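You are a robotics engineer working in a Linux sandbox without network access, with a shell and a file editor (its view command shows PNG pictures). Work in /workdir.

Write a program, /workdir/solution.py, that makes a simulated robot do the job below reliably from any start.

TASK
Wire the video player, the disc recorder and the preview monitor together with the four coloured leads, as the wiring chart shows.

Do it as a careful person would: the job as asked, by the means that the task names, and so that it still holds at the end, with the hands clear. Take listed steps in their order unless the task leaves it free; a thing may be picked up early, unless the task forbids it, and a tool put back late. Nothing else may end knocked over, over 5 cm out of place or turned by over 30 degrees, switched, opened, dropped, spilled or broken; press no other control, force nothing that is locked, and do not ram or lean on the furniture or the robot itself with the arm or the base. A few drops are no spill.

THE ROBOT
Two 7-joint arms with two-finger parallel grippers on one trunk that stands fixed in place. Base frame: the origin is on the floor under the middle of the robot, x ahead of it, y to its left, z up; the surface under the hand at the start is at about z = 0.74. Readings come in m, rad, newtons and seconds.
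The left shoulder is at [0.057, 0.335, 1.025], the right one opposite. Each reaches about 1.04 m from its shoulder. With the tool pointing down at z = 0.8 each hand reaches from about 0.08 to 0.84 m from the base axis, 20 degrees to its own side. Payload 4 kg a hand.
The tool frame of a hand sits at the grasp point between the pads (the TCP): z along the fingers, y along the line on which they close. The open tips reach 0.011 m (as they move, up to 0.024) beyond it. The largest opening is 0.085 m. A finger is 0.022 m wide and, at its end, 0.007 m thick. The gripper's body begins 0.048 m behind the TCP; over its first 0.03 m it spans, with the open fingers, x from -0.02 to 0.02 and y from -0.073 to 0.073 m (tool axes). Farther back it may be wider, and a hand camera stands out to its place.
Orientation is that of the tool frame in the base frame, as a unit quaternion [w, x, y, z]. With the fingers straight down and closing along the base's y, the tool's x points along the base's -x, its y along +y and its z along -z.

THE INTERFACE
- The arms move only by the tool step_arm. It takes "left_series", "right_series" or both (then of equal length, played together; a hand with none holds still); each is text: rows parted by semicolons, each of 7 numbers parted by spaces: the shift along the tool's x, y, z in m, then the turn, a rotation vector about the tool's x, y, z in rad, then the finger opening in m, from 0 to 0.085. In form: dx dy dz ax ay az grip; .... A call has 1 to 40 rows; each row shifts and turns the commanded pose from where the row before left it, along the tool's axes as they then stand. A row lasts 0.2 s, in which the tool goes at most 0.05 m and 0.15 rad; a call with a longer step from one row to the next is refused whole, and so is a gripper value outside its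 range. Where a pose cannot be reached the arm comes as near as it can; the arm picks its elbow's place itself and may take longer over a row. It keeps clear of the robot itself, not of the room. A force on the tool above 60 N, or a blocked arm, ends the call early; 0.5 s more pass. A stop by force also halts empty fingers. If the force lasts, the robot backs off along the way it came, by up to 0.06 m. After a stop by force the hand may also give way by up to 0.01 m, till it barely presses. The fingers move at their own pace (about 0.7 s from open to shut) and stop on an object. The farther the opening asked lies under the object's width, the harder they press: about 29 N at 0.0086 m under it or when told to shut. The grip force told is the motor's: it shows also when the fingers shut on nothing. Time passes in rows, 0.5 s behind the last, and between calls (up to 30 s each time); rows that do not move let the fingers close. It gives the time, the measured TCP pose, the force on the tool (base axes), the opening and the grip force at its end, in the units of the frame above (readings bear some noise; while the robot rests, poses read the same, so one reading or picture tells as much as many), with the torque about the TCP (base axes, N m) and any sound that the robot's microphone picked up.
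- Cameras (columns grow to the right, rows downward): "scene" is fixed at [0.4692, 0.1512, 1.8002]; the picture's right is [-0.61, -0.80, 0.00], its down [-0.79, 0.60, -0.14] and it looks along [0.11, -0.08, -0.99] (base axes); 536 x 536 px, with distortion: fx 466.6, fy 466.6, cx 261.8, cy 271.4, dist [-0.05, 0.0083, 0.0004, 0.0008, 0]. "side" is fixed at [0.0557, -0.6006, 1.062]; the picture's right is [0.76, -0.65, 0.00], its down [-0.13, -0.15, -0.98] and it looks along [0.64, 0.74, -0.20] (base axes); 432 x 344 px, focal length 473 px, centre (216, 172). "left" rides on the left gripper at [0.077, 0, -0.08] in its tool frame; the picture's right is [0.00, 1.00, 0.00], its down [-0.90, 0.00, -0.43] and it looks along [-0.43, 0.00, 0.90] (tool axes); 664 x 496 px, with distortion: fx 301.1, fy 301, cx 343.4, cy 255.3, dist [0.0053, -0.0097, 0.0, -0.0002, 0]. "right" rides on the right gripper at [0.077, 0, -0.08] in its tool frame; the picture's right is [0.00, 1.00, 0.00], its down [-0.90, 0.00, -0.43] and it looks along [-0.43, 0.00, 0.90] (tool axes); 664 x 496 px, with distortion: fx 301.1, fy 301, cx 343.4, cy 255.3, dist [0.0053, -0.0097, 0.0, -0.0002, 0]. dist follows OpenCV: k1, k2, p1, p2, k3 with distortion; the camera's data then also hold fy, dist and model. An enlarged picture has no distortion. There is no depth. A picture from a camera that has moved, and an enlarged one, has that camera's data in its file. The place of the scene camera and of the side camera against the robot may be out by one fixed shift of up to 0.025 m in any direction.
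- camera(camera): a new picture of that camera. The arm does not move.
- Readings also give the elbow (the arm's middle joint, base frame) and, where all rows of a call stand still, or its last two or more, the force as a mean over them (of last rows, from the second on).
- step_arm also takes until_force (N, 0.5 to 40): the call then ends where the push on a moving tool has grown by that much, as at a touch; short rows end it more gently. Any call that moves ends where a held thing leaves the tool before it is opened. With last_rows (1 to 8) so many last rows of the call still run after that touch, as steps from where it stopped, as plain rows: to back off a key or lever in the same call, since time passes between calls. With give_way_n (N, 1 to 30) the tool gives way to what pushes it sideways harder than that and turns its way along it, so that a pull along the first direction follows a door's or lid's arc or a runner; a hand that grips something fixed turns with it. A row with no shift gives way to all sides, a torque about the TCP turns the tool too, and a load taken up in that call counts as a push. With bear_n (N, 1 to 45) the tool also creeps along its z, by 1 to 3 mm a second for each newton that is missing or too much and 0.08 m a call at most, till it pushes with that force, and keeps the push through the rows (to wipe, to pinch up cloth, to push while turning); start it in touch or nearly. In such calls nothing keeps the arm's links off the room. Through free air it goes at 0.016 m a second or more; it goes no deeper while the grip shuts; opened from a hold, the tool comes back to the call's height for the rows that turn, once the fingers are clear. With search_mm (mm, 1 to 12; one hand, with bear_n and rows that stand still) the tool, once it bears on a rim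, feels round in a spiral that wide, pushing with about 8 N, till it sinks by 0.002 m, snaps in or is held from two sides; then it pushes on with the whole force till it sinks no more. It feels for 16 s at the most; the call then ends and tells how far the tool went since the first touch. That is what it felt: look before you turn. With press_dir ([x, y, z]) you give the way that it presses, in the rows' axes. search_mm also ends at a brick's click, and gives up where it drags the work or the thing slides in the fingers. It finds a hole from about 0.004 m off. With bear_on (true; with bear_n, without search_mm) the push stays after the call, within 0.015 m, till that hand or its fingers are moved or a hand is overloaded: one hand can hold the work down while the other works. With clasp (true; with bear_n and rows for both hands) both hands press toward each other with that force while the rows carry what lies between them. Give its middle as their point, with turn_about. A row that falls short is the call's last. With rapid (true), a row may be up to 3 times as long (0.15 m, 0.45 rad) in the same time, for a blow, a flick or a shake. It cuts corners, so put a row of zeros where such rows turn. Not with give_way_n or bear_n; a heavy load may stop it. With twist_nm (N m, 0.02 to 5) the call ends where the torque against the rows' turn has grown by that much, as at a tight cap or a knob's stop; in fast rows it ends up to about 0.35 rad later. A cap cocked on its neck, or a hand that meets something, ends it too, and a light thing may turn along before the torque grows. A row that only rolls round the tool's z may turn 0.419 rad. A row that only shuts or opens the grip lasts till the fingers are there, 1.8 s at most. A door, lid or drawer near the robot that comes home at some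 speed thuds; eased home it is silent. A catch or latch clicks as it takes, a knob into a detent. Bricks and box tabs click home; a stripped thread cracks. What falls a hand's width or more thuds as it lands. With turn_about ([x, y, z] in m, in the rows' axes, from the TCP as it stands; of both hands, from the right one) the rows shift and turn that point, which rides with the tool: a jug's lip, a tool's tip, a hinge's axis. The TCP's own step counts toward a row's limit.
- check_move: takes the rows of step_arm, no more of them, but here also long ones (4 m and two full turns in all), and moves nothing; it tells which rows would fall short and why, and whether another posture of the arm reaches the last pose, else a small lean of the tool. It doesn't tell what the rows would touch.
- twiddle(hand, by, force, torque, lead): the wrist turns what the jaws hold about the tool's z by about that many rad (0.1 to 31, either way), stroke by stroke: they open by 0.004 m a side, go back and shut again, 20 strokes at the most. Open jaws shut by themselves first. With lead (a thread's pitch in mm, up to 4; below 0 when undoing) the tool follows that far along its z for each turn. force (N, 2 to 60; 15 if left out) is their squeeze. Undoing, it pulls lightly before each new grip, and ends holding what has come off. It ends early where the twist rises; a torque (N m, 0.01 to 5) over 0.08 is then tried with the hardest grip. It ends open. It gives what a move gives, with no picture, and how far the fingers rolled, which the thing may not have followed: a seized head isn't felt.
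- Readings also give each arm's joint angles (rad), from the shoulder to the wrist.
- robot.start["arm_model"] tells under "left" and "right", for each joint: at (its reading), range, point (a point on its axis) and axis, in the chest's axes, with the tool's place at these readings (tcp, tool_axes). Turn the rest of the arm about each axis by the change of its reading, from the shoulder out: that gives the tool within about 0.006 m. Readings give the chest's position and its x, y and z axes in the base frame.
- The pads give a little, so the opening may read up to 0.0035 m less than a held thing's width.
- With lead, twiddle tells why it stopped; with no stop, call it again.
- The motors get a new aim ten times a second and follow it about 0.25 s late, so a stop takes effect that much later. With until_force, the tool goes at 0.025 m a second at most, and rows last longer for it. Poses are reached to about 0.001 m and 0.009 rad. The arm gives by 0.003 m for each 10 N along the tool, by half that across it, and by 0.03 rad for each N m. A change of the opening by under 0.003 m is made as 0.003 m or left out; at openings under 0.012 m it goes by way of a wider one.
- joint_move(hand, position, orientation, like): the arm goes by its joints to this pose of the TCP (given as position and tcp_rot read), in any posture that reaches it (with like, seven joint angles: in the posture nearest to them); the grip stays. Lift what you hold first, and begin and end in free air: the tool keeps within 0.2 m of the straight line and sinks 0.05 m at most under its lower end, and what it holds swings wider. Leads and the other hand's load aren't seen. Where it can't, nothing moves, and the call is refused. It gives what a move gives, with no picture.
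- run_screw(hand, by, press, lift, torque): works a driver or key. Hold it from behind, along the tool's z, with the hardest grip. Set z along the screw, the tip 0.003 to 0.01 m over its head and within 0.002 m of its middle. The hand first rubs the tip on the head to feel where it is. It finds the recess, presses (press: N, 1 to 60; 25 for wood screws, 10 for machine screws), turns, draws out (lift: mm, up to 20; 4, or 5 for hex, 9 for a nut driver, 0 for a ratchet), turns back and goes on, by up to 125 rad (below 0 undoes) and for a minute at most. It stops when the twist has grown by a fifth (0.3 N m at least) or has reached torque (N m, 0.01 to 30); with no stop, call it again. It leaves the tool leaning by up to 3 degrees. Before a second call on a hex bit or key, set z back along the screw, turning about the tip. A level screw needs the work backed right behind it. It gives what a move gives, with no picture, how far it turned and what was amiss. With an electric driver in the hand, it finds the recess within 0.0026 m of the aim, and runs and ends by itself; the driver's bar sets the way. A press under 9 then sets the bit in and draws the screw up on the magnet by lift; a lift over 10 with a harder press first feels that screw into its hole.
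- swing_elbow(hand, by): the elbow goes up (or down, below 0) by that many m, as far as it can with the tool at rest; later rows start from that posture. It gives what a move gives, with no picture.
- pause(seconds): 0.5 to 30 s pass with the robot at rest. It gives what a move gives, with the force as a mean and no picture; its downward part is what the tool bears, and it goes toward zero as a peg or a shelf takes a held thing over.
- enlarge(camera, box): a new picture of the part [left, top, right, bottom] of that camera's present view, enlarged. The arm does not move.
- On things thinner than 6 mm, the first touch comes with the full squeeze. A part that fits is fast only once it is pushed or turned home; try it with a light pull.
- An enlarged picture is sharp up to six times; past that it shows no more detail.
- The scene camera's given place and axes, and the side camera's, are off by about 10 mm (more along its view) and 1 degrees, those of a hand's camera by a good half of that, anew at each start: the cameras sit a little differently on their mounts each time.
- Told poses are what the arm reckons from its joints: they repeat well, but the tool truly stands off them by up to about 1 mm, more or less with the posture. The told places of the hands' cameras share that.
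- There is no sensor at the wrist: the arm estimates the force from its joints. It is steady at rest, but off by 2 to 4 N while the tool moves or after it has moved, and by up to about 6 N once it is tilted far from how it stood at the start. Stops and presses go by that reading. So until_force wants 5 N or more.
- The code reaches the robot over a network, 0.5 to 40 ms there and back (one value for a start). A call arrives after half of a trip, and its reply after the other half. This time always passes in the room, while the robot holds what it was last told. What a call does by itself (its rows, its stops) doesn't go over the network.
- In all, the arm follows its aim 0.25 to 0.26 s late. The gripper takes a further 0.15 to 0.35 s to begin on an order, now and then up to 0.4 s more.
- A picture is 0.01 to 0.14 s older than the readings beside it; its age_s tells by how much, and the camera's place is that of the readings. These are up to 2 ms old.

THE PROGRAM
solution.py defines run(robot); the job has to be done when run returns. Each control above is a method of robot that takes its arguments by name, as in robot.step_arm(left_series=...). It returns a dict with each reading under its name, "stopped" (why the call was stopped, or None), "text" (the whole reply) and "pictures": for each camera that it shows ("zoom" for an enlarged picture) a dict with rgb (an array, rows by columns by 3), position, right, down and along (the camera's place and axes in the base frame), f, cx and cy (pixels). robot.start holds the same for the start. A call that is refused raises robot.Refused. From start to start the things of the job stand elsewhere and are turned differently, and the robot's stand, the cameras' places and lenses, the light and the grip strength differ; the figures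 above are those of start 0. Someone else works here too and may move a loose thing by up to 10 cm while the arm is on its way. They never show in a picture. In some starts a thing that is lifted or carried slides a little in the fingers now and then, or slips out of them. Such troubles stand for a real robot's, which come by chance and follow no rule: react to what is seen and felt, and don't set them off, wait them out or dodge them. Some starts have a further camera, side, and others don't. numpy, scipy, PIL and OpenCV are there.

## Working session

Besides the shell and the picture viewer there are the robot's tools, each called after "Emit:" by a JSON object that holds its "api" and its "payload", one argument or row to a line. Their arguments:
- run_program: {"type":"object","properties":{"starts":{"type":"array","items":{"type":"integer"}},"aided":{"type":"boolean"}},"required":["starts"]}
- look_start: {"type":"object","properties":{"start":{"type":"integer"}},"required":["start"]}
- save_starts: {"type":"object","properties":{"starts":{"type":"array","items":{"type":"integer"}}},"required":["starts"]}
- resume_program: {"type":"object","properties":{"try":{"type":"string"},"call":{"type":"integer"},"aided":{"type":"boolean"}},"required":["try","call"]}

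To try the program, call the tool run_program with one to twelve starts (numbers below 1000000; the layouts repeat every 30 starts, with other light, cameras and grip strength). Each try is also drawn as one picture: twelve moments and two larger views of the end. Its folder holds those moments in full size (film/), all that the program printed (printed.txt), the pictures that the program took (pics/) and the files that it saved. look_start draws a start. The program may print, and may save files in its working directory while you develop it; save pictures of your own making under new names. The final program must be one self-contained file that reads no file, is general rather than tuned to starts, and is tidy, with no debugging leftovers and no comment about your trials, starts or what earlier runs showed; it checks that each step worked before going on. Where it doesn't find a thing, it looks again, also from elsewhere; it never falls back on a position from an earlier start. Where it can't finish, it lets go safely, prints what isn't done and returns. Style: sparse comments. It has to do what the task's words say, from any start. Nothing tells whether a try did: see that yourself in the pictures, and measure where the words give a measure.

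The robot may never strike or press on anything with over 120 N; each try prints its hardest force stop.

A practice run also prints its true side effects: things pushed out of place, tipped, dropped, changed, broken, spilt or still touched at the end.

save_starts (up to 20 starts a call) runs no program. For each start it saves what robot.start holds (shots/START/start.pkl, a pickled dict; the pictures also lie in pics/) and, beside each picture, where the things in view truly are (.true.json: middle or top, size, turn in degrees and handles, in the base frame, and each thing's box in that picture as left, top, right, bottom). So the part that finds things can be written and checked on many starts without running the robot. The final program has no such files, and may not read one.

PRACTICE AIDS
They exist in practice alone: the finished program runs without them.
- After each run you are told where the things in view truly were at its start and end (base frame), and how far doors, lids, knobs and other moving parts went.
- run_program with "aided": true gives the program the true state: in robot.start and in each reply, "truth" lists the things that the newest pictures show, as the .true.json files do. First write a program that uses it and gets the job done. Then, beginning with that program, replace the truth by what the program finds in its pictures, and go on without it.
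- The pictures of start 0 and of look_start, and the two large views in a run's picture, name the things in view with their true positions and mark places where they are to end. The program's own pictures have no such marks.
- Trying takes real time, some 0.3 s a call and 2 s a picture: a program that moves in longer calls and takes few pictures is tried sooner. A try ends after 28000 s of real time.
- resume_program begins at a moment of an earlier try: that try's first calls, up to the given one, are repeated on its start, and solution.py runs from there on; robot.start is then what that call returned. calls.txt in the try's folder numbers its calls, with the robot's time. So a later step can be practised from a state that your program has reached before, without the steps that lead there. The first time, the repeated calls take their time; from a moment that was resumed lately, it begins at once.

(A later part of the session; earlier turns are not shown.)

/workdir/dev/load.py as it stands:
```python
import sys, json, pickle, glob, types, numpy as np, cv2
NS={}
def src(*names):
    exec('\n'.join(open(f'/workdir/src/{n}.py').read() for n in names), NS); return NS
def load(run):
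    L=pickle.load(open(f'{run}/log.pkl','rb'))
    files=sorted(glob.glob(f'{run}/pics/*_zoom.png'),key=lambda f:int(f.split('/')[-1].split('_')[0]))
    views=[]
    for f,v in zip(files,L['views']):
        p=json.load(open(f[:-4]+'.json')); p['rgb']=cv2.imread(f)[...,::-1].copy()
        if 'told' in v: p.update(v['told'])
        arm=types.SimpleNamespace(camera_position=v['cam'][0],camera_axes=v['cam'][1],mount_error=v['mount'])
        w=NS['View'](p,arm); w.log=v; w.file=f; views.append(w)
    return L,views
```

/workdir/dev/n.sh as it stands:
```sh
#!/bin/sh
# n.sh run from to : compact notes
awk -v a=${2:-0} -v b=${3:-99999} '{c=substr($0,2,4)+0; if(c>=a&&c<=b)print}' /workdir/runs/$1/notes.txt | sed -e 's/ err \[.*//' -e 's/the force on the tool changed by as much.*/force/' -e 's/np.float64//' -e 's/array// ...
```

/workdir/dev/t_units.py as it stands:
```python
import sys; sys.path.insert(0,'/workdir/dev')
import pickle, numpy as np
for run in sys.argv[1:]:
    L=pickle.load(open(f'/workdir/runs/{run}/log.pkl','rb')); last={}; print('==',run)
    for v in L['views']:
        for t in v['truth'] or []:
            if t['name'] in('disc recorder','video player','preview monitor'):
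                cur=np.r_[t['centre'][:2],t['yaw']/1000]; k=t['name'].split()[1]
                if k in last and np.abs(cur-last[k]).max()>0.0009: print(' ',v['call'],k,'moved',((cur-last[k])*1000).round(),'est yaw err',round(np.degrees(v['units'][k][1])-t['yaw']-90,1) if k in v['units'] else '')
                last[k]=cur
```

Emit:
{"api": "run_program", "payload": {
  "starts": [53,54,55,56,57,58,30,32,34,43,45,48],
  "aided": true
}}

```text
start 53: the program ran to its end; ended at 1727 s after 1445 calls; force stops 1, the hardest at 60 N; side effects: none; picture: runs/027_start53/film.png
truly, at the start (base frame, m): white phono lead middle [0.475, 0.256, 0.743]; white phono plug middle [0.594, 0.303, 0.746], turned -89.0 degrees; white phono plug middle [0.595, 0.213, 0.746], turned -89.0 degrees; yellow phono lead middle [0.472, 0.085, 0.743]; yellow phono plug middle [0.593, 0.139, 0.746], turned -86.0 degrees; yellow phono plug middle [0.591, 0.05, 0.746], turned -85.0 degrees; red phono lead middle [0.486, 0.003, 0.745]; red phono plug middle [0.603, -0.046, 0.746], turned -130.0 degrees; red phono plug middle [0.547, -0.11, 0.746], turned -135.0 degrees; blue phono lead middle [0.511, -0.209, 0.743]; blue phono plug middle [0.626, -0.151, 0.746], turned -84.0 degrees; blue phono plug middle [0.636, -0.24, 0.746], turned -83.0 degrees; video player middle [0.803, 0.304, 0.786], turned -85.0 degrees; disc recorder middle [0.808, -0.066, 0.779], turned -85.0 degrees; preview monitor middle [0.859, -0.384, 0.83], turned -115.0 degrees
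truly, at the end (base frame, m): white phono lead middle [0.591, 0.119, 0.803]; white phono plug middle [0.682, 0.217, 0.78], turned -85.0 degrees; white phono plug middle [0.68, 0.005, 0.78], turned -82.0 degrees; yellow phono lead middle [0.577, 0.147, 0.789]; yellow phono plug middle [0.679, 0.253, 0.78], turned -85.0 degrees; yellow phono plug middle [0.675, 0.04, 0.78], turned -82.0 degrees; red phono lead middle [0.577, 0.066, 0.758]; red phono plug middle [0.684, 0.181, 0.78], turned -85.0 degrees; red phono plug middle [0.685, -0.031, 0.78], turned -82.0 degrees; blue phono lead middle [0.564, -0.131, 0.751]; blue phono plug middle [0.696, -0.103, 0.78], turned -82.0 degrees; blue phono plug middle [0.651, -0.233, 0.746], turned -124.0 degrees
Not done: the blue lead is not home in the monitor's yellow IN socket.

start 54: the program ran to its end; ended at 578 s after 461 calls; force stops 0; side effects: none; picture: runs/027_start54/film.png
truly, at the start (base frame, m): white phono lead middle [0.419, 0.258, 0.743]; white phono plug middle [0.544, 0.225, 0.746], turned -125.0 degrees; white phono plug middle [0.492, 0.152, 0.746], turned -125.0 degrees; yellow phono lead middle [0.468, 0.081, 0.743]; yellow phono plug middle [0.597, 0.073, 0.746], turned -114.0 degrees; yellow phono plug middle [0.56, -0.009, 0.746], turned -114.0 degrees; red phono lead middle [0.523, -0.131, 0.743]; red phono plug middle [0.649, -0.108, 0.746], turned -100.0 degrees; red phono plug middle [0.634, -0.196, 0.746], turned -100.0 degrees; blue phono lead middle [0.532, -0.324, 0.743]; blue phono plug middle [0.658, -0.305, 0.746], turned -102.0 degrees; blue phono plug middle [0.64, -0.393, 0.746], turned -102.0 degrees; preview monitor middle [0.842, -0.415, 0.83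], turned -103.0 degrees
truly, at the end (base frame, m): white phono lead middle [0.585, 0.063, 0.76]; white phono plug middle [0.697, 0.164, 0.779], turned -91.0 degrees; white phono plug middle [0.696, -0.032, 0.78], turned -89.0 degrees; yellow phono lead middle [0.585, 0.105, 0.759]; yellow phono plug middle [0.697, 0.2, 0.78], turned -90.0 degrees; yellow phono plug middle [0.695, 0.004, 0.78], turned -89.0 degrees; red phono lead middle [0.586, 0.031, 0.759]; red phono plug middle [0.697, 0.128, 0.78], turned -90.0 degrees; red phono plug middle [0.697, -0.068, 0.78], turned -89.0 degrees; blue phono lead middle [0.6, -0.237, 0.759]; blue phono plug middle [0.699, -0.141, 0.78], turned -88.0 degrees; blue phono plug middle [0.724, -0.336, 0.78], turned -103.0 degrees
All four leads are plugged in.

start 55: the program ran to its end; ended at 481 s after 393 calls; force stops 0; side effects: none; picture: runs/027_start55/film.png
truly, at the start (base frame, m): white phono lead middle [0.402, 0.164, 0.743]; white phono plug middle [0.529, 0.183, 0.746], turned -102.0 degrees; white phono plug middle [0.51, 0.095, 0.746], turned -102.0 degrees; yellow phono lead middle [0.489, -0.062, 0.743]; yellow phono plug middle [0.572, 0.031, 0.746], turned -58.0 degrees; yellow phono plug middle [0.62, -0.046, 0.746], turned -58.0 degrees; red phono lead middle [0.444, -0.181, 0.743]; red phono plug middle [0.536, -0.092, 0.746], turned -66.0 degrees; red phono plug middle [0.572, -0.174, 0.746], turned -66.0 degrees; blue phono lead middle [0.486, -0.36, 0.743]; blue phono plug middle [0.613, -0.379, 0.746], turned -119.0 degrees; blue phono plug middle [0.569, -0.458, 0.746], turned -119.0 degrees; disc recorder middle [0.773, -0.189, 0.779], turned -90.0 degrees
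truly, at the end (base frame, m): white phono lead middle [0.534, -0.004, 0.761]; white phono plug middle [0.639, 0.105, 0.78], turned -85.0 degrees; white phono plug middle [0.65, -0.099, 0.78], turned -90.0 degrees; yellow phono lead middle [0.533, 0.035, 0.758]; yellow phono plug middle [0.636, 0.141, 0.78], turned -84.0 degrees; yellow phono plug middle [0.65, -0.063, 0.78], turned -90.0 degrees; red phono lead middle [0.536, -0.035, 0.759]; red phono plug middle [0.643, 0.07, 0.78], turned -85.0 degrees; red phono plug middle [0.65, -0.135, 0.78], turned -90.0 degrees; blue phono lead middle [0.562, -0.315, 0.759]; blue phono plug middle [0.65, -0.208, 0.78], turned -90.0 degrees; blue phono plug middle [0.692, -0.409, 0.78], turned -93.0 degrees
All four leads are plugged in.

start 56: the program ran to its end; ended at 2227 s after 1984 calls; force stops 2, the hardest at 75 N; side effects: dub recorder was pushed out of place; dub player was pushed out of place; picture: runs/027_start56/film.png
truly, at the start (base frame, m): white phono lead middle [0.446, 0.418, 0.743]; white phono plug middle [0.574, 0.401, 0.746], turned -118.0 degrees; white phono plug middle [0.531, 0.322, 0.746], turned -118.0 degrees; yellow phono lead middle [0.395, 0.156, 0.743]; yellow phono plug middle [0.51, 0.212, 0.746], turned -85.0 degrees; yellow phono plug middle [0.519, 0.122, 0.746], turned -85.0 degrees; red phono lead middle [0.414, 0.036, 0.743]; red phono plug middle [0.54, 0.063, 0.746], turned -98.0 degrees; red phono plug middle [0.527, -0.026, 0.746], turned -98.0 degrees; blue phono lead middle [0.414, -0.175, 0.743]; blue phono plug middle [0.532, -0.125, 0.746], turned -87.0 degrees; blue phono plug middle [0.536, -0.214, 0.746], turned -87.0 degrees;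 video player middle [0.763, 0.385, 0.786], turned -92.0 degrees; disc recorder middle [0.732, 0.028, 0.779], turned -91.0 degrees; preview monitor middle [0.792, -0.276, 0.83], turned -107.0 degrees
truly, at the end (base frame, m): white phono lead middle [0.368, 0.053, 0.757]; white phono plug middle [0.432, 0.175, 0.78], turned -57.0 degrees; white phono plug middle [0.437, -0.035, 0.78], turned -57.0 degrees; yellow phono lead middle [0.308, -0.002, 0.64]; yellow phono plug middle [0.308, 0.007, 0.446], turned 21.0 degrees; yellow phono plug middle [0.418, -0.004, 0.78], turned -58.0 degrees; red phono lead middle [0.319, -0.054, 0.738]; red phono plug middle [0.373, 0.072, 0.746], turned -64.0 degrees; red phono plug middle [0.457, -0.064, 0.78], turned -57.0 degrees; blue phono lead middle [0.513, -0.235, 0.755]; blue phono plug middle [0.497, -0.126, 0.78], turned -57.0 degrees; blue phono plug middle [0.672, -0.199, 0.779], turned -99.0 degrees; video player middle [0.499, 0.31, 0.786], turned -57.0 degrees; preview monitor middle [0.79, -0.28, 0.83], turned -105.0 degrees
Not done: the yellow lead is not home in the player's yellow OUT socket.
Not done: the white lead is not home in the player's white OUT socket.
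Not done: the red lead is not home in the player's red OUT socket.
Not done: the blue lead is not home in the monitor's yellow IN socket.

start 57: the program ran to its end; ended at 1983 s after 1750 calls; force stops 0; side effects: none; picture: runs/027_start57/film.png
truly, at the start (base frame, m): white phono lead middle [0.441, 0.195, 0.743]; white phono plug middle [0.564, 0.231, 0.746], turned -94.0 degrees; white phono plug middle [0.557, 0.141, 0.746], turned -94.0 degrees; yellow phono lead middle [0.371, -0.174, 0.743]; yellow phono plug middle [0.466, -0.088, 0.746], turned -68.0 degrees; yellow phono plug middle [0.5, -0.172, 0.746], turned -69.0 degrees; red phono lead middle [0.464, -0.206, 0.743]; red phono plug middle [0.57, -0.135, 0.746], turned -76.0 degrees; red phono plug middle [0.592, -0.223, 0.746], turned -77.0 degrees; blue phono lead middle [0.497, -0.434, 0.743]; blue phono plug middle [0.604, -0.363, 0.746], turned -77.0 degrees; blue phono plug middle [0.624, -0.451, 0.746], turned -77.0 degrees; preview monitor middle [0.798, -0.468, 0.83], turned -98.0 degrees; disc recorder middle [0.776, -0.175, 0.779], turned -88.0 degrees; video player middle [0.777, 0.195, 0.786], turned -90.0 degrees
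truly, at the end (base frame, m): white phono lead middle [0.541, 0.012, 0.758]; white phono plug middle [0.65, 0.118, 0.78], turned -90.0 degrees; white phono plug middle [0.651, -0.089, 0.78], turned -89.0 degrees; yellow phono lead middle [0.434, 0.161, 0.752]; yellow phono plug middle [0.284, 0.184, 0.643], turned 53.0 degrees; yellow phono plug middle [0.65, 0.155, 0.78], turned -90.0 degrees; red phono lead middle [0.542, -0.023, 0.76]; red phono plug middle [0.65, 0.082, 0.78], turned -90.0 degrees; red phono plug middle [0.652, -0.125, 0.78], turned -88.0 degrees; blue phono lead middle [0.553, -0.3, 0.759]; blue phono plug middle [0.654, -0.198, 0.78], turned -88.0 degrees; blue phono plug middle [0.673, -0.401, 0.779], turned -98.0 degrees; preview monitor middle [0.799, -0.468, 0.83], turned -98.0 degrees
Not done: the yellow lead is not home in the recorder's yellow IN socket.

start 58: the program ran to its end; ended at 526 s after 416 calls; force stops 0; side effects: none; picture: runs/027_start58/film.png
truly, at the start (base frame, m): white phono lead middle [0.4, 0.258, 0.744]; white phono plug middle [0.504, 0.331, 0.746], turned -74.0 degrees; white phono plug middle [0.528, 0.245, 0.746], turned -80.0 degrees; yellow phono lead middle [0.439, 0.2, 0.743]; yellow phono plug middle [0.567, 0.198, 0.746], turned -112.0 degrees; yellow phono plug middle [0.534, 0.114, 0.746], turned -112.0 degrees; red phono lead middle [0.434, -0.035, 0.743]; red phono plug middle [0.53, 0.051, 0.746], turned -68.0 degrees; red phono plug middle [0.563, -0.032, 0.746], turned -68.0 degrees; blue phono lead middle [0.522, -0.276, 0.743]; blue phono plug middle [0.631, -0.208, 0.746], turned -79.0 degrees; blue phono plug middle [0.648, -0.297, 0.746], turned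 -79.0 degrees; video player middle [0.743, 0.358, 0.786], turned -85.0 degrees; disc recorder middle [0.77, -0.025, 0.779], turned -90.0 degrees; preview monitor middle [0.825, -0.311, 0.83], turned -91.0 degrees
truly, at the end (base frame, m): white phono lead middle [0.525, 0.158, 0.759]; white phono plug middle [0.622, 0.271, 0.78], turned -85.0 degrees; white phono plug middle [0.647, 0.064, 0.78], turned -90.0 degrees; yellow phono lead middle [0.526, 0.186, 0.759]; yellow phono plug middle [0.619, 0.307, 0.78], turned -85.0 degrees; yellow phono plug middle [0.647, 0.1, 0.78], turned -90.0 degrees; red phono lead middle [0.529, 0.122, 0.756]; red phono plug middle [0.625, 0.235, 0.78], turned -85.0 degrees; red phono plug middle [0.647, 0.028, 0.78], turned -90.0 degrees; blue phono lead middle [0.564, -0.165, 0.759]; blue phono plug middle [0.647, -0.045, 0.78], turned -90.0 degrees; blue phono plug middle [0.693, -0.26, 0.78], turned -91.0 degrees; video player middle [0.743, 0.358, 0.786], turned -85.0 degrees
All four leads are plugged in.

start 30: the program ran to its end; ended at 484 s after 379 calls; force stops 0; side effects: none; picture: runs/027_start30/film.png
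truly, at the start (base frame, m): white phono lead middle [0.436, 0.356, 0.743]; white phono plug middle [0.555, 0.403, 0.746], turned -89.0 degrees; white phono plug middle [0.557, 0.313, 0.746], turned -89.0 degrees; yellow phono lead middle [0.392, 0.055, 0.742]; yellow phono plug middle [0.506, 0.113, 0.746], turned -83.0 degrees; yellow phono plug middle [0.517, 0.024, 0.746], turned -83.0 degrees; red phono lead middle [0.553, 0.074, 0.745]; red phono plug middle [0.617, 0.174, 0.746], turned -56.0 degrees; red phono plug middle [0.667, 0.1, 0.746], turned -56.0 degrees; blue phono lead middle [0.519, -0.178, 0.743]; blue phono plug middle [0.647, -0.162, 0.746], turned -103.0 degrees; blue phono plug middle [0.626, -0.25, 0.746], turned -103.0 degrees; video player middle [0.798, 0.38, 0.786], turned -89.0 degrees
truly, at the end (base frame, m): white phono lead middle [0.573, 0.199, 0.758]; white phono plug middle [0.671, 0.301, 0.78], turned -89.0 degrees; white phono plug middle [0.697, 0.114, 0.78], turned -90.0 degrees; yellow phono lead middle [0.572, 0.238, 0.76]; yellow phono plug middle [0.671, 0.337, 0.78], turned -89.0 degrees; yellow phono plug middle [0.697, 0.15, 0.78], turned -90.0 degrees; red phono lead middle [0.585, 0.152, 0.755]; red phono plug middle [0.672, 0.265, 0.78], turned -89.0 degrees; red phono plug middle [0.697, 0.078, 0.78], turned -90.0 degrees; blue phono lead middle [0.609, -0.098, 0.759]; blue phono plug middle [0.697, 0.005, 0.78], turned -90.0 degrees; blue phono plug middle [0.74, -0.195, 0.779], turned -103.0 degrees
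All four leads are plugged in.

start 32: the program ran to its end; ended at 531 s after 413 calls; force stops 0; side effects: none; picture: runs/027_start32/film.png
truly, at the start (base frame, m): white phono lead middle [0.441, 0.268, 0.743]; white phono plug middle [0.567, 0.245, 0.746], turned -121.0 degrees; white phono plug middle [0.521, 0.168, 0.746], turned -121.0 degrees; yellow phono lead middle [0.465, 0.048, 0.743]; yellow phono plug middle [0.581, 0.104, 0.746], turned -85.0 degrees; yellow phono plug middle [0.589, 0.014, 0.746], turned -85.0 degrees; red phono lead middle [0.528, -0.21, 0.743]; red phono plug middle [0.655, -0.192, 0.746], turned -102.0 degrees; red phono plug middle [0.637, -0.28, 0.746], turned -102.0 degrees; blue phono lead middle [0.404, -0.197, 0.743]; blue phono plug middle [0.522, -0.146, 0.746], turned -87.0 degrees; blue phono plug middle [0.526, -0.235, 0.746], turned -87.0 degrees; video player middle [0.812, 0.253, 0.786], turned -83.0 degrees
truly, at the end (base frame, m): white phono lead middle [0.584, 0.053, 0.76]; white phono plug middle [0.694, 0.161, 0.78], turned -83.0 degrees; white phono plug middle [0.694, -0.043, 0.78], turned -88.0 degrees; yellow phono lead middle [0.581, 0.087, 0.758]; yellow phono plug middle [0.69, 0.197, 0.78], turned -83.0 degrees; yellow phono plug middle [0.693, -0.007, 0.78], turned -88.0 degrees; red phono lead middle [0.588, 0.019, 0.758]; red phono plug middle [0.699, 0.125, 0.78], turned -83.0 degrees; red phono plug middle [0.695, -0.079, 0.78], turned -88.0 degrees; blue phono lead middle [0.604, -0.262, 0.769]; blue phono plug middle [0.697, -0.152, 0.779], turned -90.0 degrees; blue phono plug middle [0.722, -0.364, 0.78], turned 92.0 degrees
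All four leads are plugged in.

start 34: the program ran to its end; ended at 487 s after 390 calls; force stops 0; side effects: none; picture: runs/027_start34/film.png
truly, at the start (base frame, m): white phono lead middle [0.425, 0.183, 0.743]; white phono plug middle [0.551, 0.211, 0.746], turned -98.0 degrees; white phono plug middle [0.539, 0.122, 0.746], turned -98.0 degrees; yellow phono lead middle [0.437, -0.075, 0.744]; yellow phono plug middle [0.527, 0.021, 0.746], turned -61.0 degrees; yellow phono plug middle [0.559, -0.058, 0.746], turned -61.0 degrees; red phono lead middle [0.456, -0.173, 0.745]; red phono plug middle [0.578, -0.141, 0.746], turned -97.0 degrees; red phono plug middle [0.574, -0.228, 0.746], turned -96.0 degrees; blue phono lead middle [0.499, -0.254, 0.743]; blue phono plug middle [0.623, -0.282, 0.746], turned -123.0 degrees; blue phono plug middle [0.575, -0.357, 0.746], turned -123.0 degrees; video player middle [0.826, 0.193, 0.786], turned -89.0 degrees
truly, at the end (base frame, m): white phono lead middle [0.593, 0.017, 0.759]; white phono plug middle [0.699, 0.116, 0.78], turned -89.0 degrees; white phono plug middle [0.709, -0.078, 0.78], turned -93.0 degrees; yellow phono lead middle [0.593, 0.051, 0.76]; yellow phono plug middle [0.699, 0.152, 0.78], turned -89.0 degrees; yellow phono plug middle [0.711, -0.042, 0.78], turned -93.0 degrees; red phono lead middle [0.594, -0.012, 0.758]; red phono plug middle [0.699, 0.08, 0.78], turned -89.0 degrees; red phono plug middle [0.707, -0.114, 0.78], turned -92.0 degrees; blue phono lead middle [0.608, -0.291, 0.759]; blue phono plug middle [0.704, -0.187, 0.78], turned -92.0 degrees; blue phono plug middle [0.729, -0.395, 0.78], turned -94.0 degrees
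All four leads are plugged in.

start 43: the program ran to its end; ended at 471 s after 368 calls; force stops 0; side effects: none; picture: runs/027_start43/film.png
truly, at the start (base frame, m): white phono lead middle [0.331, 0.138, 0.74]; white phono plug middle [0.448, 0.187, 0.746], turned -88.0 degrees; white phono plug middle [0.453, 0.098, 0.747], turned -88.0 degrees; yellow phono lead middle [0.43, 0.077, 0.743]; yellow phono plug middle [0.556, 0.102, 0.746], turned -99.0 degrees; yellow phono plug middle [0.542, 0.013, 0.746], turned -99.0 degrees; red phono lead middle [0.456, -0.06, 0.743]; red phono plug middle [0.581, -0.037, 0.746], turned -102.0 degrees; red phono plug middle [0.566, -0.127, 0.746], turned -95.0 degrees; blue phono lead middle [0.412, -0.136, 0.744]; blue phono plug middle [0.531, -0.089, 0.746], turned -90.0 degrees; blue phono plug middle [0.534, -0.18, 0.746], turned -87.0 degrees; video player middle [0.743, 0.291, 0.786], turned -85.0 degrees; preview monitor middle [0.777, -0.349, 0.83], turned -90.0 degrees
truly, at the end (base frame, m): white phono lead middle [0.523, 0.102, 0.759]; white phono plug middle [0.621, 0.205, 0.78], turned -85.0 degrees; white phono plug middle [0.647, 0.014, 0.78], turned -90.0 degrees; yellow phono lead middle [0.522, 0.137, 0.758]; yellow phono plug middle [0.618, 0.241, 0.78], turned -85.0 degrees; yellow phono plug middle [0.647, 0.05, 0.78], turned -90.0 degrees; red phono lead middle [0.525, 0.067, 0.758]; red phono plug middle [0.624, 0.17, 0.78], turned -85.0 degrees; red phono plug middle [0.647, -0.022, 0.78], turned -90.0 degrees; blue phono lead middle [0.536, -0.192, 0.76]; blue phono plug middle [0.647, -0.095, 0.78], turned -90.0 degrees; blue phono plug middle [0.644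, -0.299, 0.78], turned -91.0 degrees; preview monitor middle [0.777, -0.349, 0.83], turned -90.0 degrees; video player middle [0.743, 0.291, 0.786], turned -85.0 degrees
All four leads are plugged in.

start 45: the program ran to its end; ended at 613 s after 487 calls; force stops 0; side effects: none; picture: runs/027_start45/film.png
truly, at the start (base frame, m): white phono lead middle [0.426, 0.426, 0.743]; white phono plug middle [0.554, 0.417, 0.746], turned -115.0 degrees; white phono plug middle [0.516, 0.335, 0.746], turned -115.0 degrees; yellow phono lead middle [0.346, 0.107, 0.742]; yellow phono plug middle [0.473, 0.127, 0.746], turned -101.0 degrees; yellow phono plug middle [0.455, 0.04, 0.746], turned -101.0 degrees; red phono lead middle [0.438, -0.054, 0.743]; red phono plug middle [0.53, 0.036, 0.746], turned -66.0 degrees; red phono plug middle [0.567, -0.047, 0.746], turned -66.0 degrees; blue phono lead middle [0.45, -0.198, 0.743]; blue phono plug middle [0.547, -0.114, 0.746], turned -70.0 degrees; blue phono plug middle [0.578, -0.198, 0.746], turned -70.0 degrees; disc recorder middle [0.731, 0.014, 0.779], turned -93.0 degrees; video player middle [0.763, 0.389, 0.786], turned -83.0 degrees; preview monitor middle [0.798, -0.275, 0.83], turned -98.0 degrees
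truly, at the end (base frame, m): white phono lead middle [0.518, 0.209, 0.758]; white phono plug middle [0.646, 0.298, 0.78], turned -83.0 degrees; white phono plug middle [0.613, 0.109, 0.78], turned -93.0 degrees; yellow phono lead middle [0.516, 0.243, 0.761]; yellow phono plug middle [0.641, 0.333, 0.779], turned -83.0 degrees; yellow phono plug middle [0.615, 0.145, 0.78], turned -93.0 degrees; red phono lead middle [0.519, 0.178, 0.761]; red phono plug middle [0.65, 0.262, 0.78], turned -83.0 degrees; red phono plug middle [0.611, 0.074, 0.78], turned -93.0 degrees; blue phono lead middle [0.535, -0.117, 0.758]; blue phono plug middle [0.608, 0.001, 0.78], turned -93.0 degrees; blue phono plug middle [0.673, -0.208, 0.78], turned -98.0 degrees; video player middle [0.763, 0.389, 0.786], turned -83.0 degrees
All four leads are plugged in.

start 48: the program ran to its end; ended at 516 s after 400 calls; force stops 0; side effects: none; picture: runs/027_start48/film.png
truly, at the start (base frame, m): white phono lead middle [0.302, 0.425, 0.743]; white phono plug middle [0.34, 0.547, 0.746], turned -38.0 degrees; white phono plug middle [0.411, 0.492, 0.746], turned -38.0 degrees; yellow phono lead middle [0.345, 0.506, 0.744]; yellow phono plug middle [0.407, 0.618, 0.746], turned -50.0 degrees; yellow phono plug middle [0.465, 0.55, 0.746], turned -50.0 degrees; red phono lead middle [0.571, 0.285, 0.743]; red phono plug middle [0.56, 0.413, 0.746], turned -16.0 degrees; red phono plug middle [0.646, 0.389, 0.746], turned -16.0 degrees; blue phono lead middle [0.67, 0.163, 0.743]; blue phono plug middle [0.719, 0.282, 0.746], turned -43.0 degrees; blue phono plug middle [0.785, 0.221, 0.746], turned -43.0 degrees; video player middle [0.469, 0.796,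 0.786], turned -48.0 degrees
truly, at the end (base frame, m): white phono lead middle [0.438, 0.511, 0.759]; white phono plug middle [0.424, 0.654, 0.779], turned -48.0 degrees; white phono plug middle [0.589, 0.538, 0.78], turned -45.0 degrees; yellow phono lead middle [0.408, 0.541, 0.758]; yellow phono plug middle [0.4, 0.68, 0.78], turned -48.0 degrees; yellow phono plug middle [0.564, 0.564, 0.78], turned -45.0 degrees; red phono lead middle [0.459, 0.488, 0.759]; red phono plug middle [0.448, 0.627, 0.78], turned -48.0 degrees; red phono plug middle [0.615, 0.513, 0.78], turned -45.0 degrees; blue phono lead middle [0.681, 0.326, 0.759]; blue phono plug middle [0.666, 0.461, 0.78], turned -45.0 degrees; blue phono plug middle [0.841, 0.355, 0.779], turned -50.0 degrees; disc recorder middle [0.739, 0.562, 0.779], turned -45.0 degrees
All four leads are plugged in.
```

```bash
cd /workdir; dev/n.sh 027_start56 0 760 175 | grep -vE "gap|unit|check|posture|held  |enter" | cut -c1-175 | head -70; python dev/t_units.py 027_start56 | head -30
```

```text
[ 18 34s] SHORT ['right hand out of reach, approached as far as the arm can: row 11 (row 11: joint 3, 7 at its end (1 is at the shoulder); short by 0.039 m and 0.035 ra']
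[ 70 88s] survey 3 views: y(0.52,0.12,5) y(0.51,0.21,0) w(0.53,0.32,-30) w(0.57,0.40,-30) r(0.52,-0.03,-10) r(0.54,0.06,-10) b(0.53,-0.21,0) b(0.53,-0.12,0)
[ 71 88s] MOVE left yellow [0.52 0.12] 5.0 tilt 22.0 -> ('recorder', 'in', 'yellow') cost 5.59
[ 77 96s] picked c [-2.4 0. 24.1] tilt 21.9 yaw -0.0 w 12.3 F 34.6 [-0. -1. 0.] q 1.00/2
[ 80 102s] held c [-2. 0.3 24.6] tilt 22.0 yaw 0.2 w 12.3 q 0.82/1
[ 83 106s] held c [-2.1 0.3 24.9] tilt 22.0 yaw 0.2 w 12.3 q 0.80/1
[ 97 123s] push 6.9 0.8/6 1.6/8 2.4/10r 2.9/10r 6.9/8r* 7.0/10* SNAP
[104 128s] survey 2 views: y(0.52,0.22,15) w(0.53,0.32,-30) w(0.57,0.40,-30) r(0.52,-0.03,-10) r(0.54,0.06,-10) b(0.53,-0.12,0) b(0.53,-0.21,0)
[105 128s] MOVE left white [0.53 0.32] -30.0 tilt 22.0 -> ('recorder', 'in', 'white') cost 4.29
[111 136s] picked c [-3.2 0. 23.1] tilt 21.8 yaw 0.0 w 12.3 F 34.3 [-0. 1. -0.] q 1.00/2
[114 148s] held c [-2.5 0.3 23.5] tilt 21.9 yaw -0.0 w 12.3 q 0.70/10
[117 153s] held c [-2.6 0.3 23.6] tilt 21.8 yaw -0.1 w 12.3 q 0.54/10
[131 170s] push 7.1 0.6/6 1.1/9 2.6/8r 3.1/11r 6.8/8r* 6.9/12* SNAP
[138 176s] survey 2 views: y(0.52,0.22,15) w(0.53,0.34,50) r(0.52,-0.03,-10) r(0.54,0.06,-10) b(0.53,-0.12,0) b(0.53,-0.21,0)
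[139 176s] MOVE left white [0.53 0.34] 50.0 tilt 22.0 -> ('player', 'out', 'white') cost 4.20
[145 184s] picked c [-2.3 0. 22.9] tilt 22.1 yaw 0.0 w 12.1 F 33.5 [-2. 1. 2.] q 1.00/2
[148 188s] held c [-1.8 0.2 23.2] tilt 22.1 yaw 0.1 w 12.3 q 0.67/10
[151 193s] held c [-2. 0.4 23.5] tilt 22.2 yaw 0.2 w 12.1 q 0.59/10
[164 208s] push 7.7 0.8/5 1.6/9 3.0/9r 6.3/4r* 7.1/11* SNAP
[171 214s] survey 2 views: y(0.52,0.22,15,w0.8) r(0.52,-0.03,-10) r(0.54,0.06,-10) b(0.53,-0.12,0) b(0.53,-0.21,0)
[172 214s] MOVE left blue [ 0.53 -0.21] 0.0 tilt 28.0 -> ('monitor', 'in', 'yellow') cost 3.99
[178 221s] picked c [-2.8 0. 26. ] tilt 27.9 yaw 0.0 w 12.3 F 33.7 [-1. 0. -1.] q 1.00/2
[181 227s] held c [-2.6 0.3 26.6] tilt 28.0 yaw 0.1 w 12.3 q 0.68/10
[184 231s] held c [-2.8 0.3 26.9] tilt 28.0 yaw 0.1 w 12.3 q 0.79/1
[198 248s] push 7.3 0.7/5 1.8/8 2.8/6r 2.9/12 7.3/5r* 7.5/14* SNAP
[206 257s] survey 2 views: y(0.52,0.22,15,w0.8) r(0.52,-0.03,-10) r(0.54,0.06,-10) b(0.59,-0.08,25)
[207 257s] MOVE right red [ 0.52 -0.03] -10.0 tilt 22.0 -> ('recorder', 'in', 'red') cost 4.78
[213 264s] picked c [-2.4 0. 23.4] tilt 21.9 yaw 0.0 w 12.3 F 33.6 [1. 0. 2.] q 1.00/2
[216 272s] held c [-2.2 1.1 23.7] tilt 21.9 yaw 0.1 w 12.3 q 0.69/10
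[219 276s] held c [-2.3 1.1 23.9] tilt 21.9 yaw 0.3 w 12.3 q 0.79/1
[234 295s] push 8.5 3.2/4 4.1/8 4.9/7r 5.4/7r 6.0/8r 9.6/6r* 10.1/11* SNAP
[238 297s] survey 1 views: y(0.52,0.22,15,w0.8) r(0.54,0.07,-15,c0.9) b(0.58,-0.08,25)
[239 297s] MOVE right blue [ 0.58 -0.08] 25.0 tilt 22.0 -> ('recorder', 'out', 'yellow') cost 3.09
[245 304s] picked c [-1.6 0. 24.3] tilt 22.1 yaw -0.0 w 12.3 F 33.8 [ 0. -2. 2.] q 1.00/2
[248 313s] held c [-1.7 1. 24.7] tilt 22.1 yaw 0.2 w 12.3 q 0.80/10
[251 318s] held c [-1.8 1.1 25. ] tilt 22.1 yaw 0.3 w 12.3 q 0.80/1
[265 335s] push 9.7 3.1/7 3.6/9 4.8/7r 5.3/11r 7.7/7r* 9.4/9* SNAP
[269 337s] survey 1 views: y(0.52,0.22,15,w0.8) r(0.55,0.08,-10,c0.9)
[271 341s] MOVE left yellow [0.47 0.21] 19.0 tilt 2.9 -> ('drag', ([0.39, 0.1 ]), (43.8)) cost 4.41
[277 348s] picked c [-2.9 0. 19.1] tilt 3.1 yaw 0.0 w 3.3 F 33.8 [-1. -1. -3.] 
[278 351s] step_arm stopped: stopped in row 14 (left hand): force
[283 356s] survey 1 views: y(0.52,0.10,15,w0.2) r(0.54,0.02,15)
[284 356s] MOVE left yellow [0.52 0.1 ] 15.0 tilt 22.0 -> ('player', 'out', 'yellow') cost 1.47
[287 361s] PRINT Trying again: the yellow plug is not where it was
[291 364s] survey 1 views: y(0.49,0.20,35,c0.3) r(0.54,0.02,15)
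[292 364s] MOVE left yellow [0.49 0.2 ] 35.0 tilt 22.0 -> ('player', 'out', 'yellow') cost 0.74
[298 372s] picked c [-1.3 0. 25.7] tilt 22.2 yaw -0.0 w 12.3 F 33.4 [-2. 1. 6.] q 1.00/2
[301 382s] held c [-0.2 0.1 26.9] tilt 28.5 yaw -0.6 w 12.3 q 0.93/10
[307 392s] PRINT Trying again: the player's socket is not where it was
[308 396s] step_arm stopped: stopped in row 4 (left hand): force
[309 397s] step_arm stopped: stopped in row 2 (left hand): force
[310 398s] INSPECT unsure
[376 443s] survey 5 views: y(0.50,0.32,-70) w(0.56,0.23,15,c1.0) r?(0.50,0.06,14,c2.0)
[378 446s] MOVE left white [0.56 0.23] 15.0 tilt 22.0 -> ('player', 'out', 'white') cost 5.32
[381 450s] PRINT Trying again: the white plug is not where it was
[397 467s] survey 5 views: y(0.50,0.32,-70) w(0.62,0.28,95) r?(0.50,0.06,22,c2.0)
[398 467s] MOVE left yellow [0.5 0.32] -70.0 tilt 5.0 -> ('relay', ([0.49, 0.31]), (132.1)) cost 6.60
[401 474s] step_arm stopped: stopped in row 3 (left hand): the force on the tool passed its limit at 63 N (the readings []
[401 474s] PRINT Trying again: the left hand was stopped: stopped in row 3 (left hand): the force on the tool passed its limit at 63 N (the readings are from after the stop); 
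[418 494s] survey 5 views: y(0.50,0.32,-65) w(0.60,0.45,180) r?(0.50,0.06,15,c2.0)
[420 497s] MOVE right red [0.42 0.05] 4.8 tilt 2.9 -> ('drag', ([ 0.32, -0.04]), (26.7)) cost 5.14
[426 505s] picked c [ 1.1 0. 21.6] tilt 3.3 yaw 0.0 w 2.9 F 34.0 [1. 1. 6.] 
[427 507s] step_arm stopped: stopped in row 8 (right hand): force
[443 522s] survey 5 views: y(0.50,0.32,-70) w(0.61,0.22,-70,c2.0) r?(0.49,0.05,10,c2.0)
[445 526s] MOVE right red [0.36 0.04] 10.0 tilt 2.9 -> ('drag', ([ 0.34, -0.09]), (41.8)) cost 7.54
[451 534s] picked c [-1. 0. 18.9] tilt 2.9 yaw 0.0 w 3.3 F 33.5 [ 1. -0. 1.] 
[452 537s] step_arm stopped: stopped in row 10 (right hand): force
[468 551s] survey 5 views: y(0.50,0.32,-65) w(0.61,0.23,-70,c2.0) r?(0.49,0.05,8,c2.0)
[470 556s] MOVE right red [0.4 0.03] 14.0 tilt 2.9 -> ('drag', ([ 0.38, -0.1 ]), (54.4)) cost 7.24
[476 564s] picked c [-1.5 0. 18.4] tilt 2.9 yaw -0.0 w 3.3 F 33.5 [ 2. -1. 2.] 
== 027_start56
  283 recorder moved [-72. -28.  15.] est yaw err -14.6
  283 monitor moved [-1. -2.  1.] est yaw err -1.3
  287 recorder moved [1. 1. 0.] est yaw err -14.6
  287 player moved [-112.  -41.   16.] est yaw err -16.0
  432 recorder moved [-4. -5.  2.] est yaw err -2.7
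  457 recorder moved [-1. -1.  0.] est yaw err -2.7
  482 recorder moved [-1.  0.  0.] est yaw err -2.7
  584 player moved [-161.  -49.   19.] est yaw err -35.0
  584 recorder moved [-66. -37.  17.] est yaw err -16.6
  589 recorder moved [1. 0. 0.] est yaw err -16.6
  589 monitor moved [-1. -2.  1.] est yaw err -2.1
  1197 player moved [ 9. 15.  0.] est yaw err -35.0
```

View /workdir/runs/027_start56/film.png

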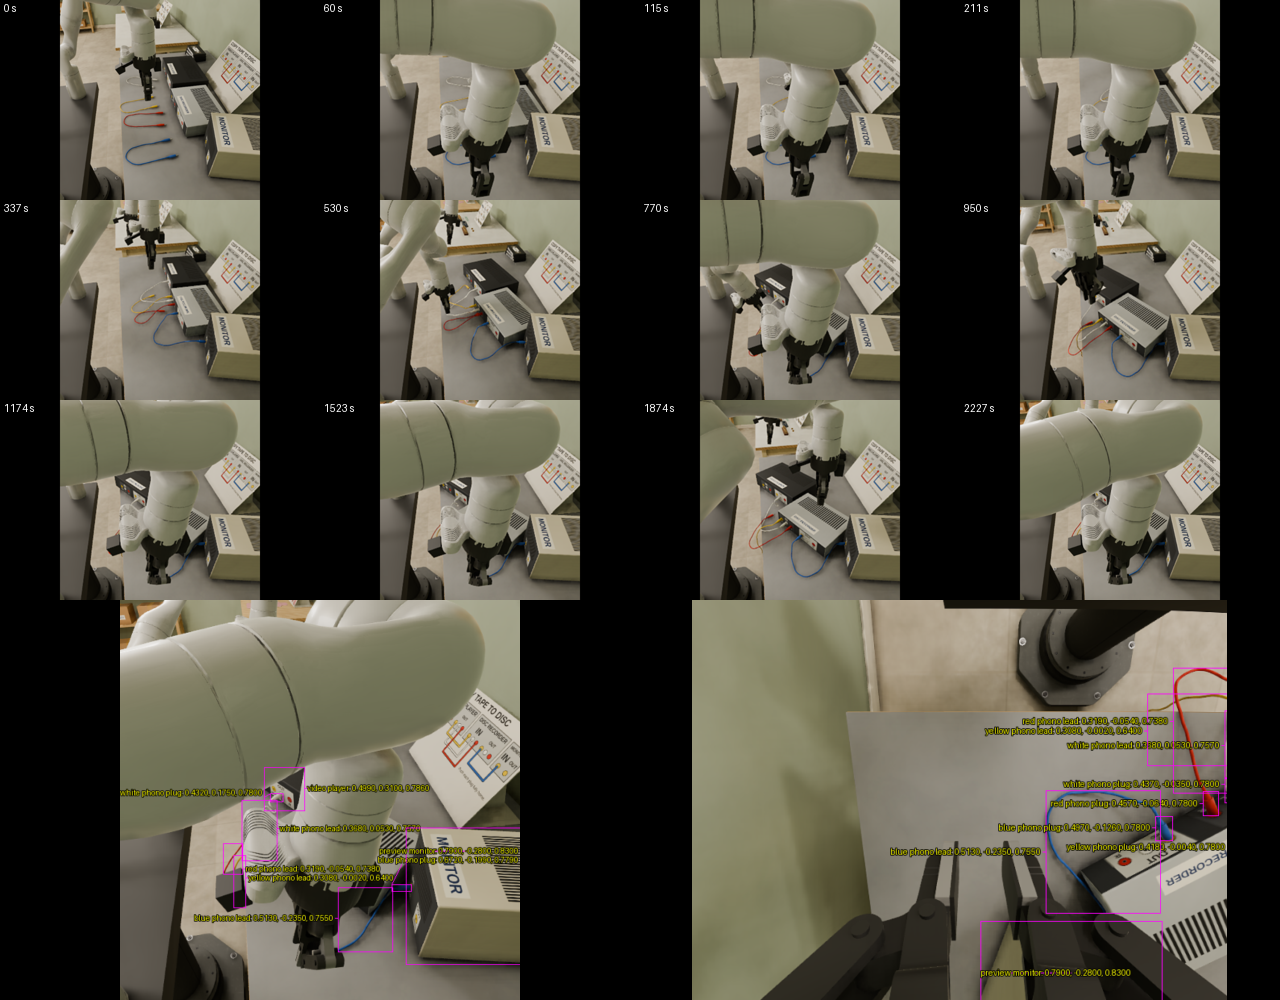

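```bash
cd /workdir; sed -n '270,290p' runs/027_start56/calls.txt | cut -c1-200; ls runs/027_start56 runs/027_start56/film | head -30; cat dev/show.py | head -30; python dev/show.py 027_start56 3 0.62 269,273,283,287,291,294,raw
```

```text
270 340.8 s step_arm
271 340.8 s check_move
272 343.5 s step_arm
273 343.5 s enlarge
274 344.8 s step_arm
275 346.1 s step_arm
276 346.8 s step_arm
277 347.9 s step_arm
278 351.1 s step_arm
279 353.1 s step_arm
280 354.0 s step_arm
281 354.0 s check_move
282 356.5 s step_arm
283 356.5 s enlarge
284 356.9 s check_move
285 359.2 s step_arm
286 360.9 s step_arm
287 360.9 s enlarge
288 361.0 s check_move
289 363.3 s step_arm
290 364.4 s step_arm
runs/027_start56:
calls.txt
film
film.png
log.pkl
notes.txt
pics
printed.txt
solution.py

runs/027_start56/film:
00_0s.png
01_60s.png
02_115s.png
03_211s.png
04_337s.png
05_530s.png
06_770s.png
07_950s.png
08_1174s.png
09_1523s.png
10_1874s.png
11_2227s.png
# usage: show.py run cols scale sel [crop]   sel: tag or call numbers
import sys; sys.path.insert(0,'/workdir/dev')
from load import *; from mont import mont
N=src('a_base','b_units','c_plugs'); globals().update({k:v for k,v in N.items() if not k.startswith('__')})
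ims=[]
for run in sys.argv[1].split(','):
  L,V=load('runs/'+run); sel=sys.argv[4].split(',')
  for v in V:
    if v.log['tag'] in sel or str(v.log['call']) in sel:
        im=v.rgb.copy(); fits=v.log['notes'].get('fits'); txt=f"{v.log['call']} {v.log['tag']}"
        if fits and 'raw' not in sel:
            b=max(fits,key=lambda f:f[5]); f=Plug(b[0],b[3],b[4]); loc=outline(v,f)[0]; txt+=f' {b[5]:.2f}'
            for x in v.project(f.centre+loc@f.axes.T): cv2.circle(im,tuple(int(a) for a in np.round(x*16)),20,(0,255,0),-1,cv2.LINE_AA,4)
        if len(sys.argv)>5: im=np.ascontiguousarray(im[:,182:482])
        cv2.putText(im,txt,(5,25),0,0.8,(255,0,255),2); ims.append(im)
mont(ims[:24],int(sys.argv[2]),'dev/v.png',float(sys.argv[3]))
```

View /workdir/dev/v.png

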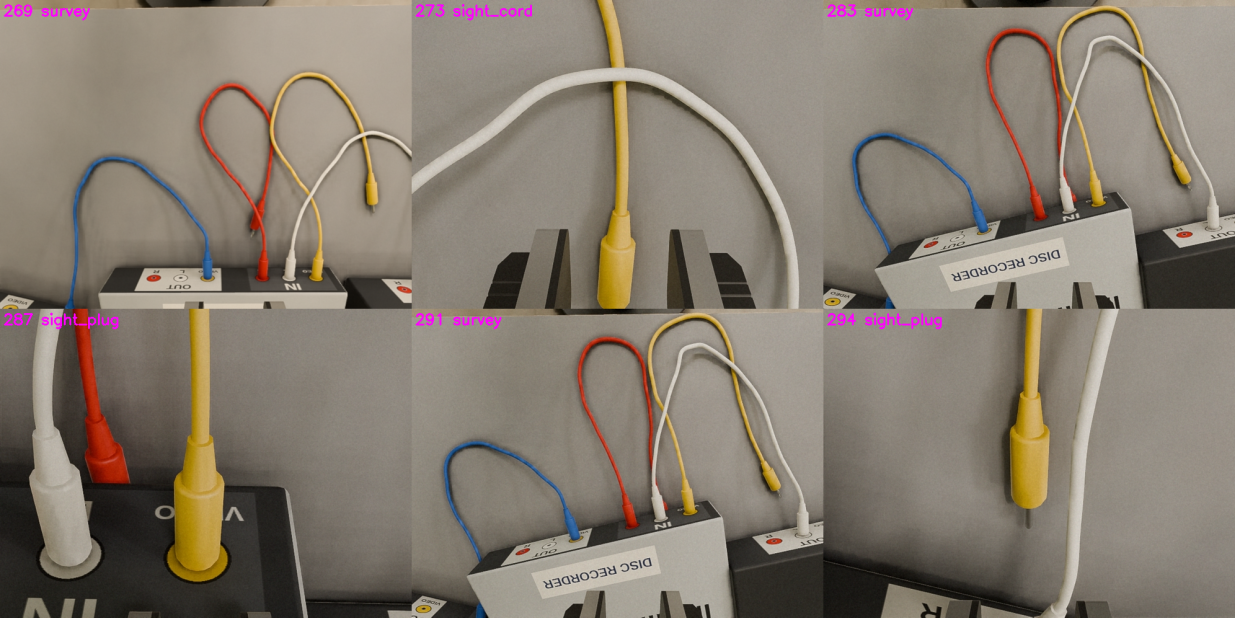

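```bash
cd /workdir; dev/n.sh 027_start57 0 640 165 | grep -E "survey|MOVE|PRINT|stopped|INSP|NO SNAP" | tail -n +7 | head -36; python dev/t_plan.py 0.8 027_start57
```

```text
[167 229s] survey 1 views: y(0.51,-0.08,45) y(0.48,-0.05,25,c2.0,r1.0) r(0.55,-0.20,-60,y0.2) b(0.60,-0.36,10) b(0.62,-0.45,10)
[168 229s] MOVE right yellow [ 0.43 -0.08] 29.0 tilt 2.9 -> ('drag', ([ 0.39, -0.16]), (51.0)) cost 4.25
[180 245s] survey 1 views: y(0.42,-0.12,50) y(0.50,-0.09,55) r(0.56,-0.20,-45,y0.2) b(0.60,-0.36,10) b(0.62,-0.45,15)
[182 248s] MOVE left yellow [ 0.5 -0.09] 55.0 tilt 22.0 -> ('player', 'out', 'yellow') cost 1.45
[190 271s] step_arm stopped: None ['heard: thud']
[233 318s] survey 9 views: y(0.30,0.11,-90) r(0.56,-0.20,-60) b(0.60,-0.36,15) b(0.62,-0.45,15)
[234 318s] MOVE right red [ 0.56 -0.2 ] -60.0 tilt 22.0 -> ('recorder', 'in', 'red') cost 0.76
[284 375s] survey 9 views: b(0.60,-0.36,15) b(0.62,-0.45,15)
[285 375s] MOVE right blue [ 0.6 -0.36] 15.0 tilt 22.0 -> ('recorder', 'out', 'yellow') cost 0.37
[334 435s] survey 9 views: y(0.30,0.11,-90) b(0.59,-0.41,-40)
[335 435s] MOVE right blue [ 0.59 -0.41] -40.0 tilt 28.0 -> ('monitor', 'in', 'yellow') cost 0.29
[384 489s] survey 9 views: y(0.30,0.11,-90)
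[385 489s] MOVE right yellow [0.3 0.11] -90.0 tilt 22.0 -> ('recorder', 'in', 'yellow') cost 0.66
[387 494s] PRINT Trying again: the yellow plug is not where it was
[410 518s] survey 9 views: y?(0.30,0.10,-86)
[411 518s] MOVE right yellow [0.41 0.17] 180.0 tilt 2.9 -> ('drag', ([0.54, 0.17]), (15.2)) cost 6.82
[413 523s] PRINT Trying again: the yellow cord is not where it was
[436 547s] survey 9 views: y?(0.30,0.10,-86)
[437 547s] MOVE right yellow [0.43 0.17] 176.0 tilt 2.9 -> ('drag', ([0.56, 0.16]), (11.6)) cost 6.93
[439 552s] PRINT Trying again: the yellow cord is not where it was
[462 576s] survey 9 views: y?(0.30,0.10,-84)
[463 576s] MOVE right yellow [0.41 0.17] 178.0 tilt 2.9 -> ('drag', ([0.54, 0.16]), (15.4)) cost 8.76
[465 581s] PRINT Trying again: the yellow cord is not where it was
[488 605s] survey 9 views: y?(0.30,0.10,-86)
[489 605s] MOVE right yellow [0.41 0.17] 176.0 tilt 2.9 -> ('drag', ([0.54, 0.16]), (14.2)) cost 10.75
[491 610s] PRINT Trying again: the yellow cord is not where it was
[515 635s] survey 9 views: y?(0.30,0.10,-86)
[516 635s] MOVE right yellow [0.43 0.17] 176.0 tilt 2.9 -> ('drag', ([0.56, 0.16]), (12.3)) cost 10.92
[518 640s] PRINT Trying again: the yellow cord is not where it was
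[542 666s] survey 9 views: y?(0.30,0.10,-86)
[543 666s] MOVE right yellow [0.41 0.17] 176.0 tilt 2.9 -> ('drag', ([0.54, 0.16]), (13.8)) cost 12.76
[545 670s] PRINT Trying again: the yellow cord is not where it was
[568 695s] survey 9 views: y?(0.30,0.10,-84)
[569 695s] MOVE right yellow [0.41 0.17] 176.0 tilt 2.9 -> ('drag', ([0.53, 0.16]), (15.0)) cost 14.73
[571 699s] PRINT Trying again: the yellow cord is not where it was
[595 725s] survey 9 views: y?(0.30,0.10,-84)
```

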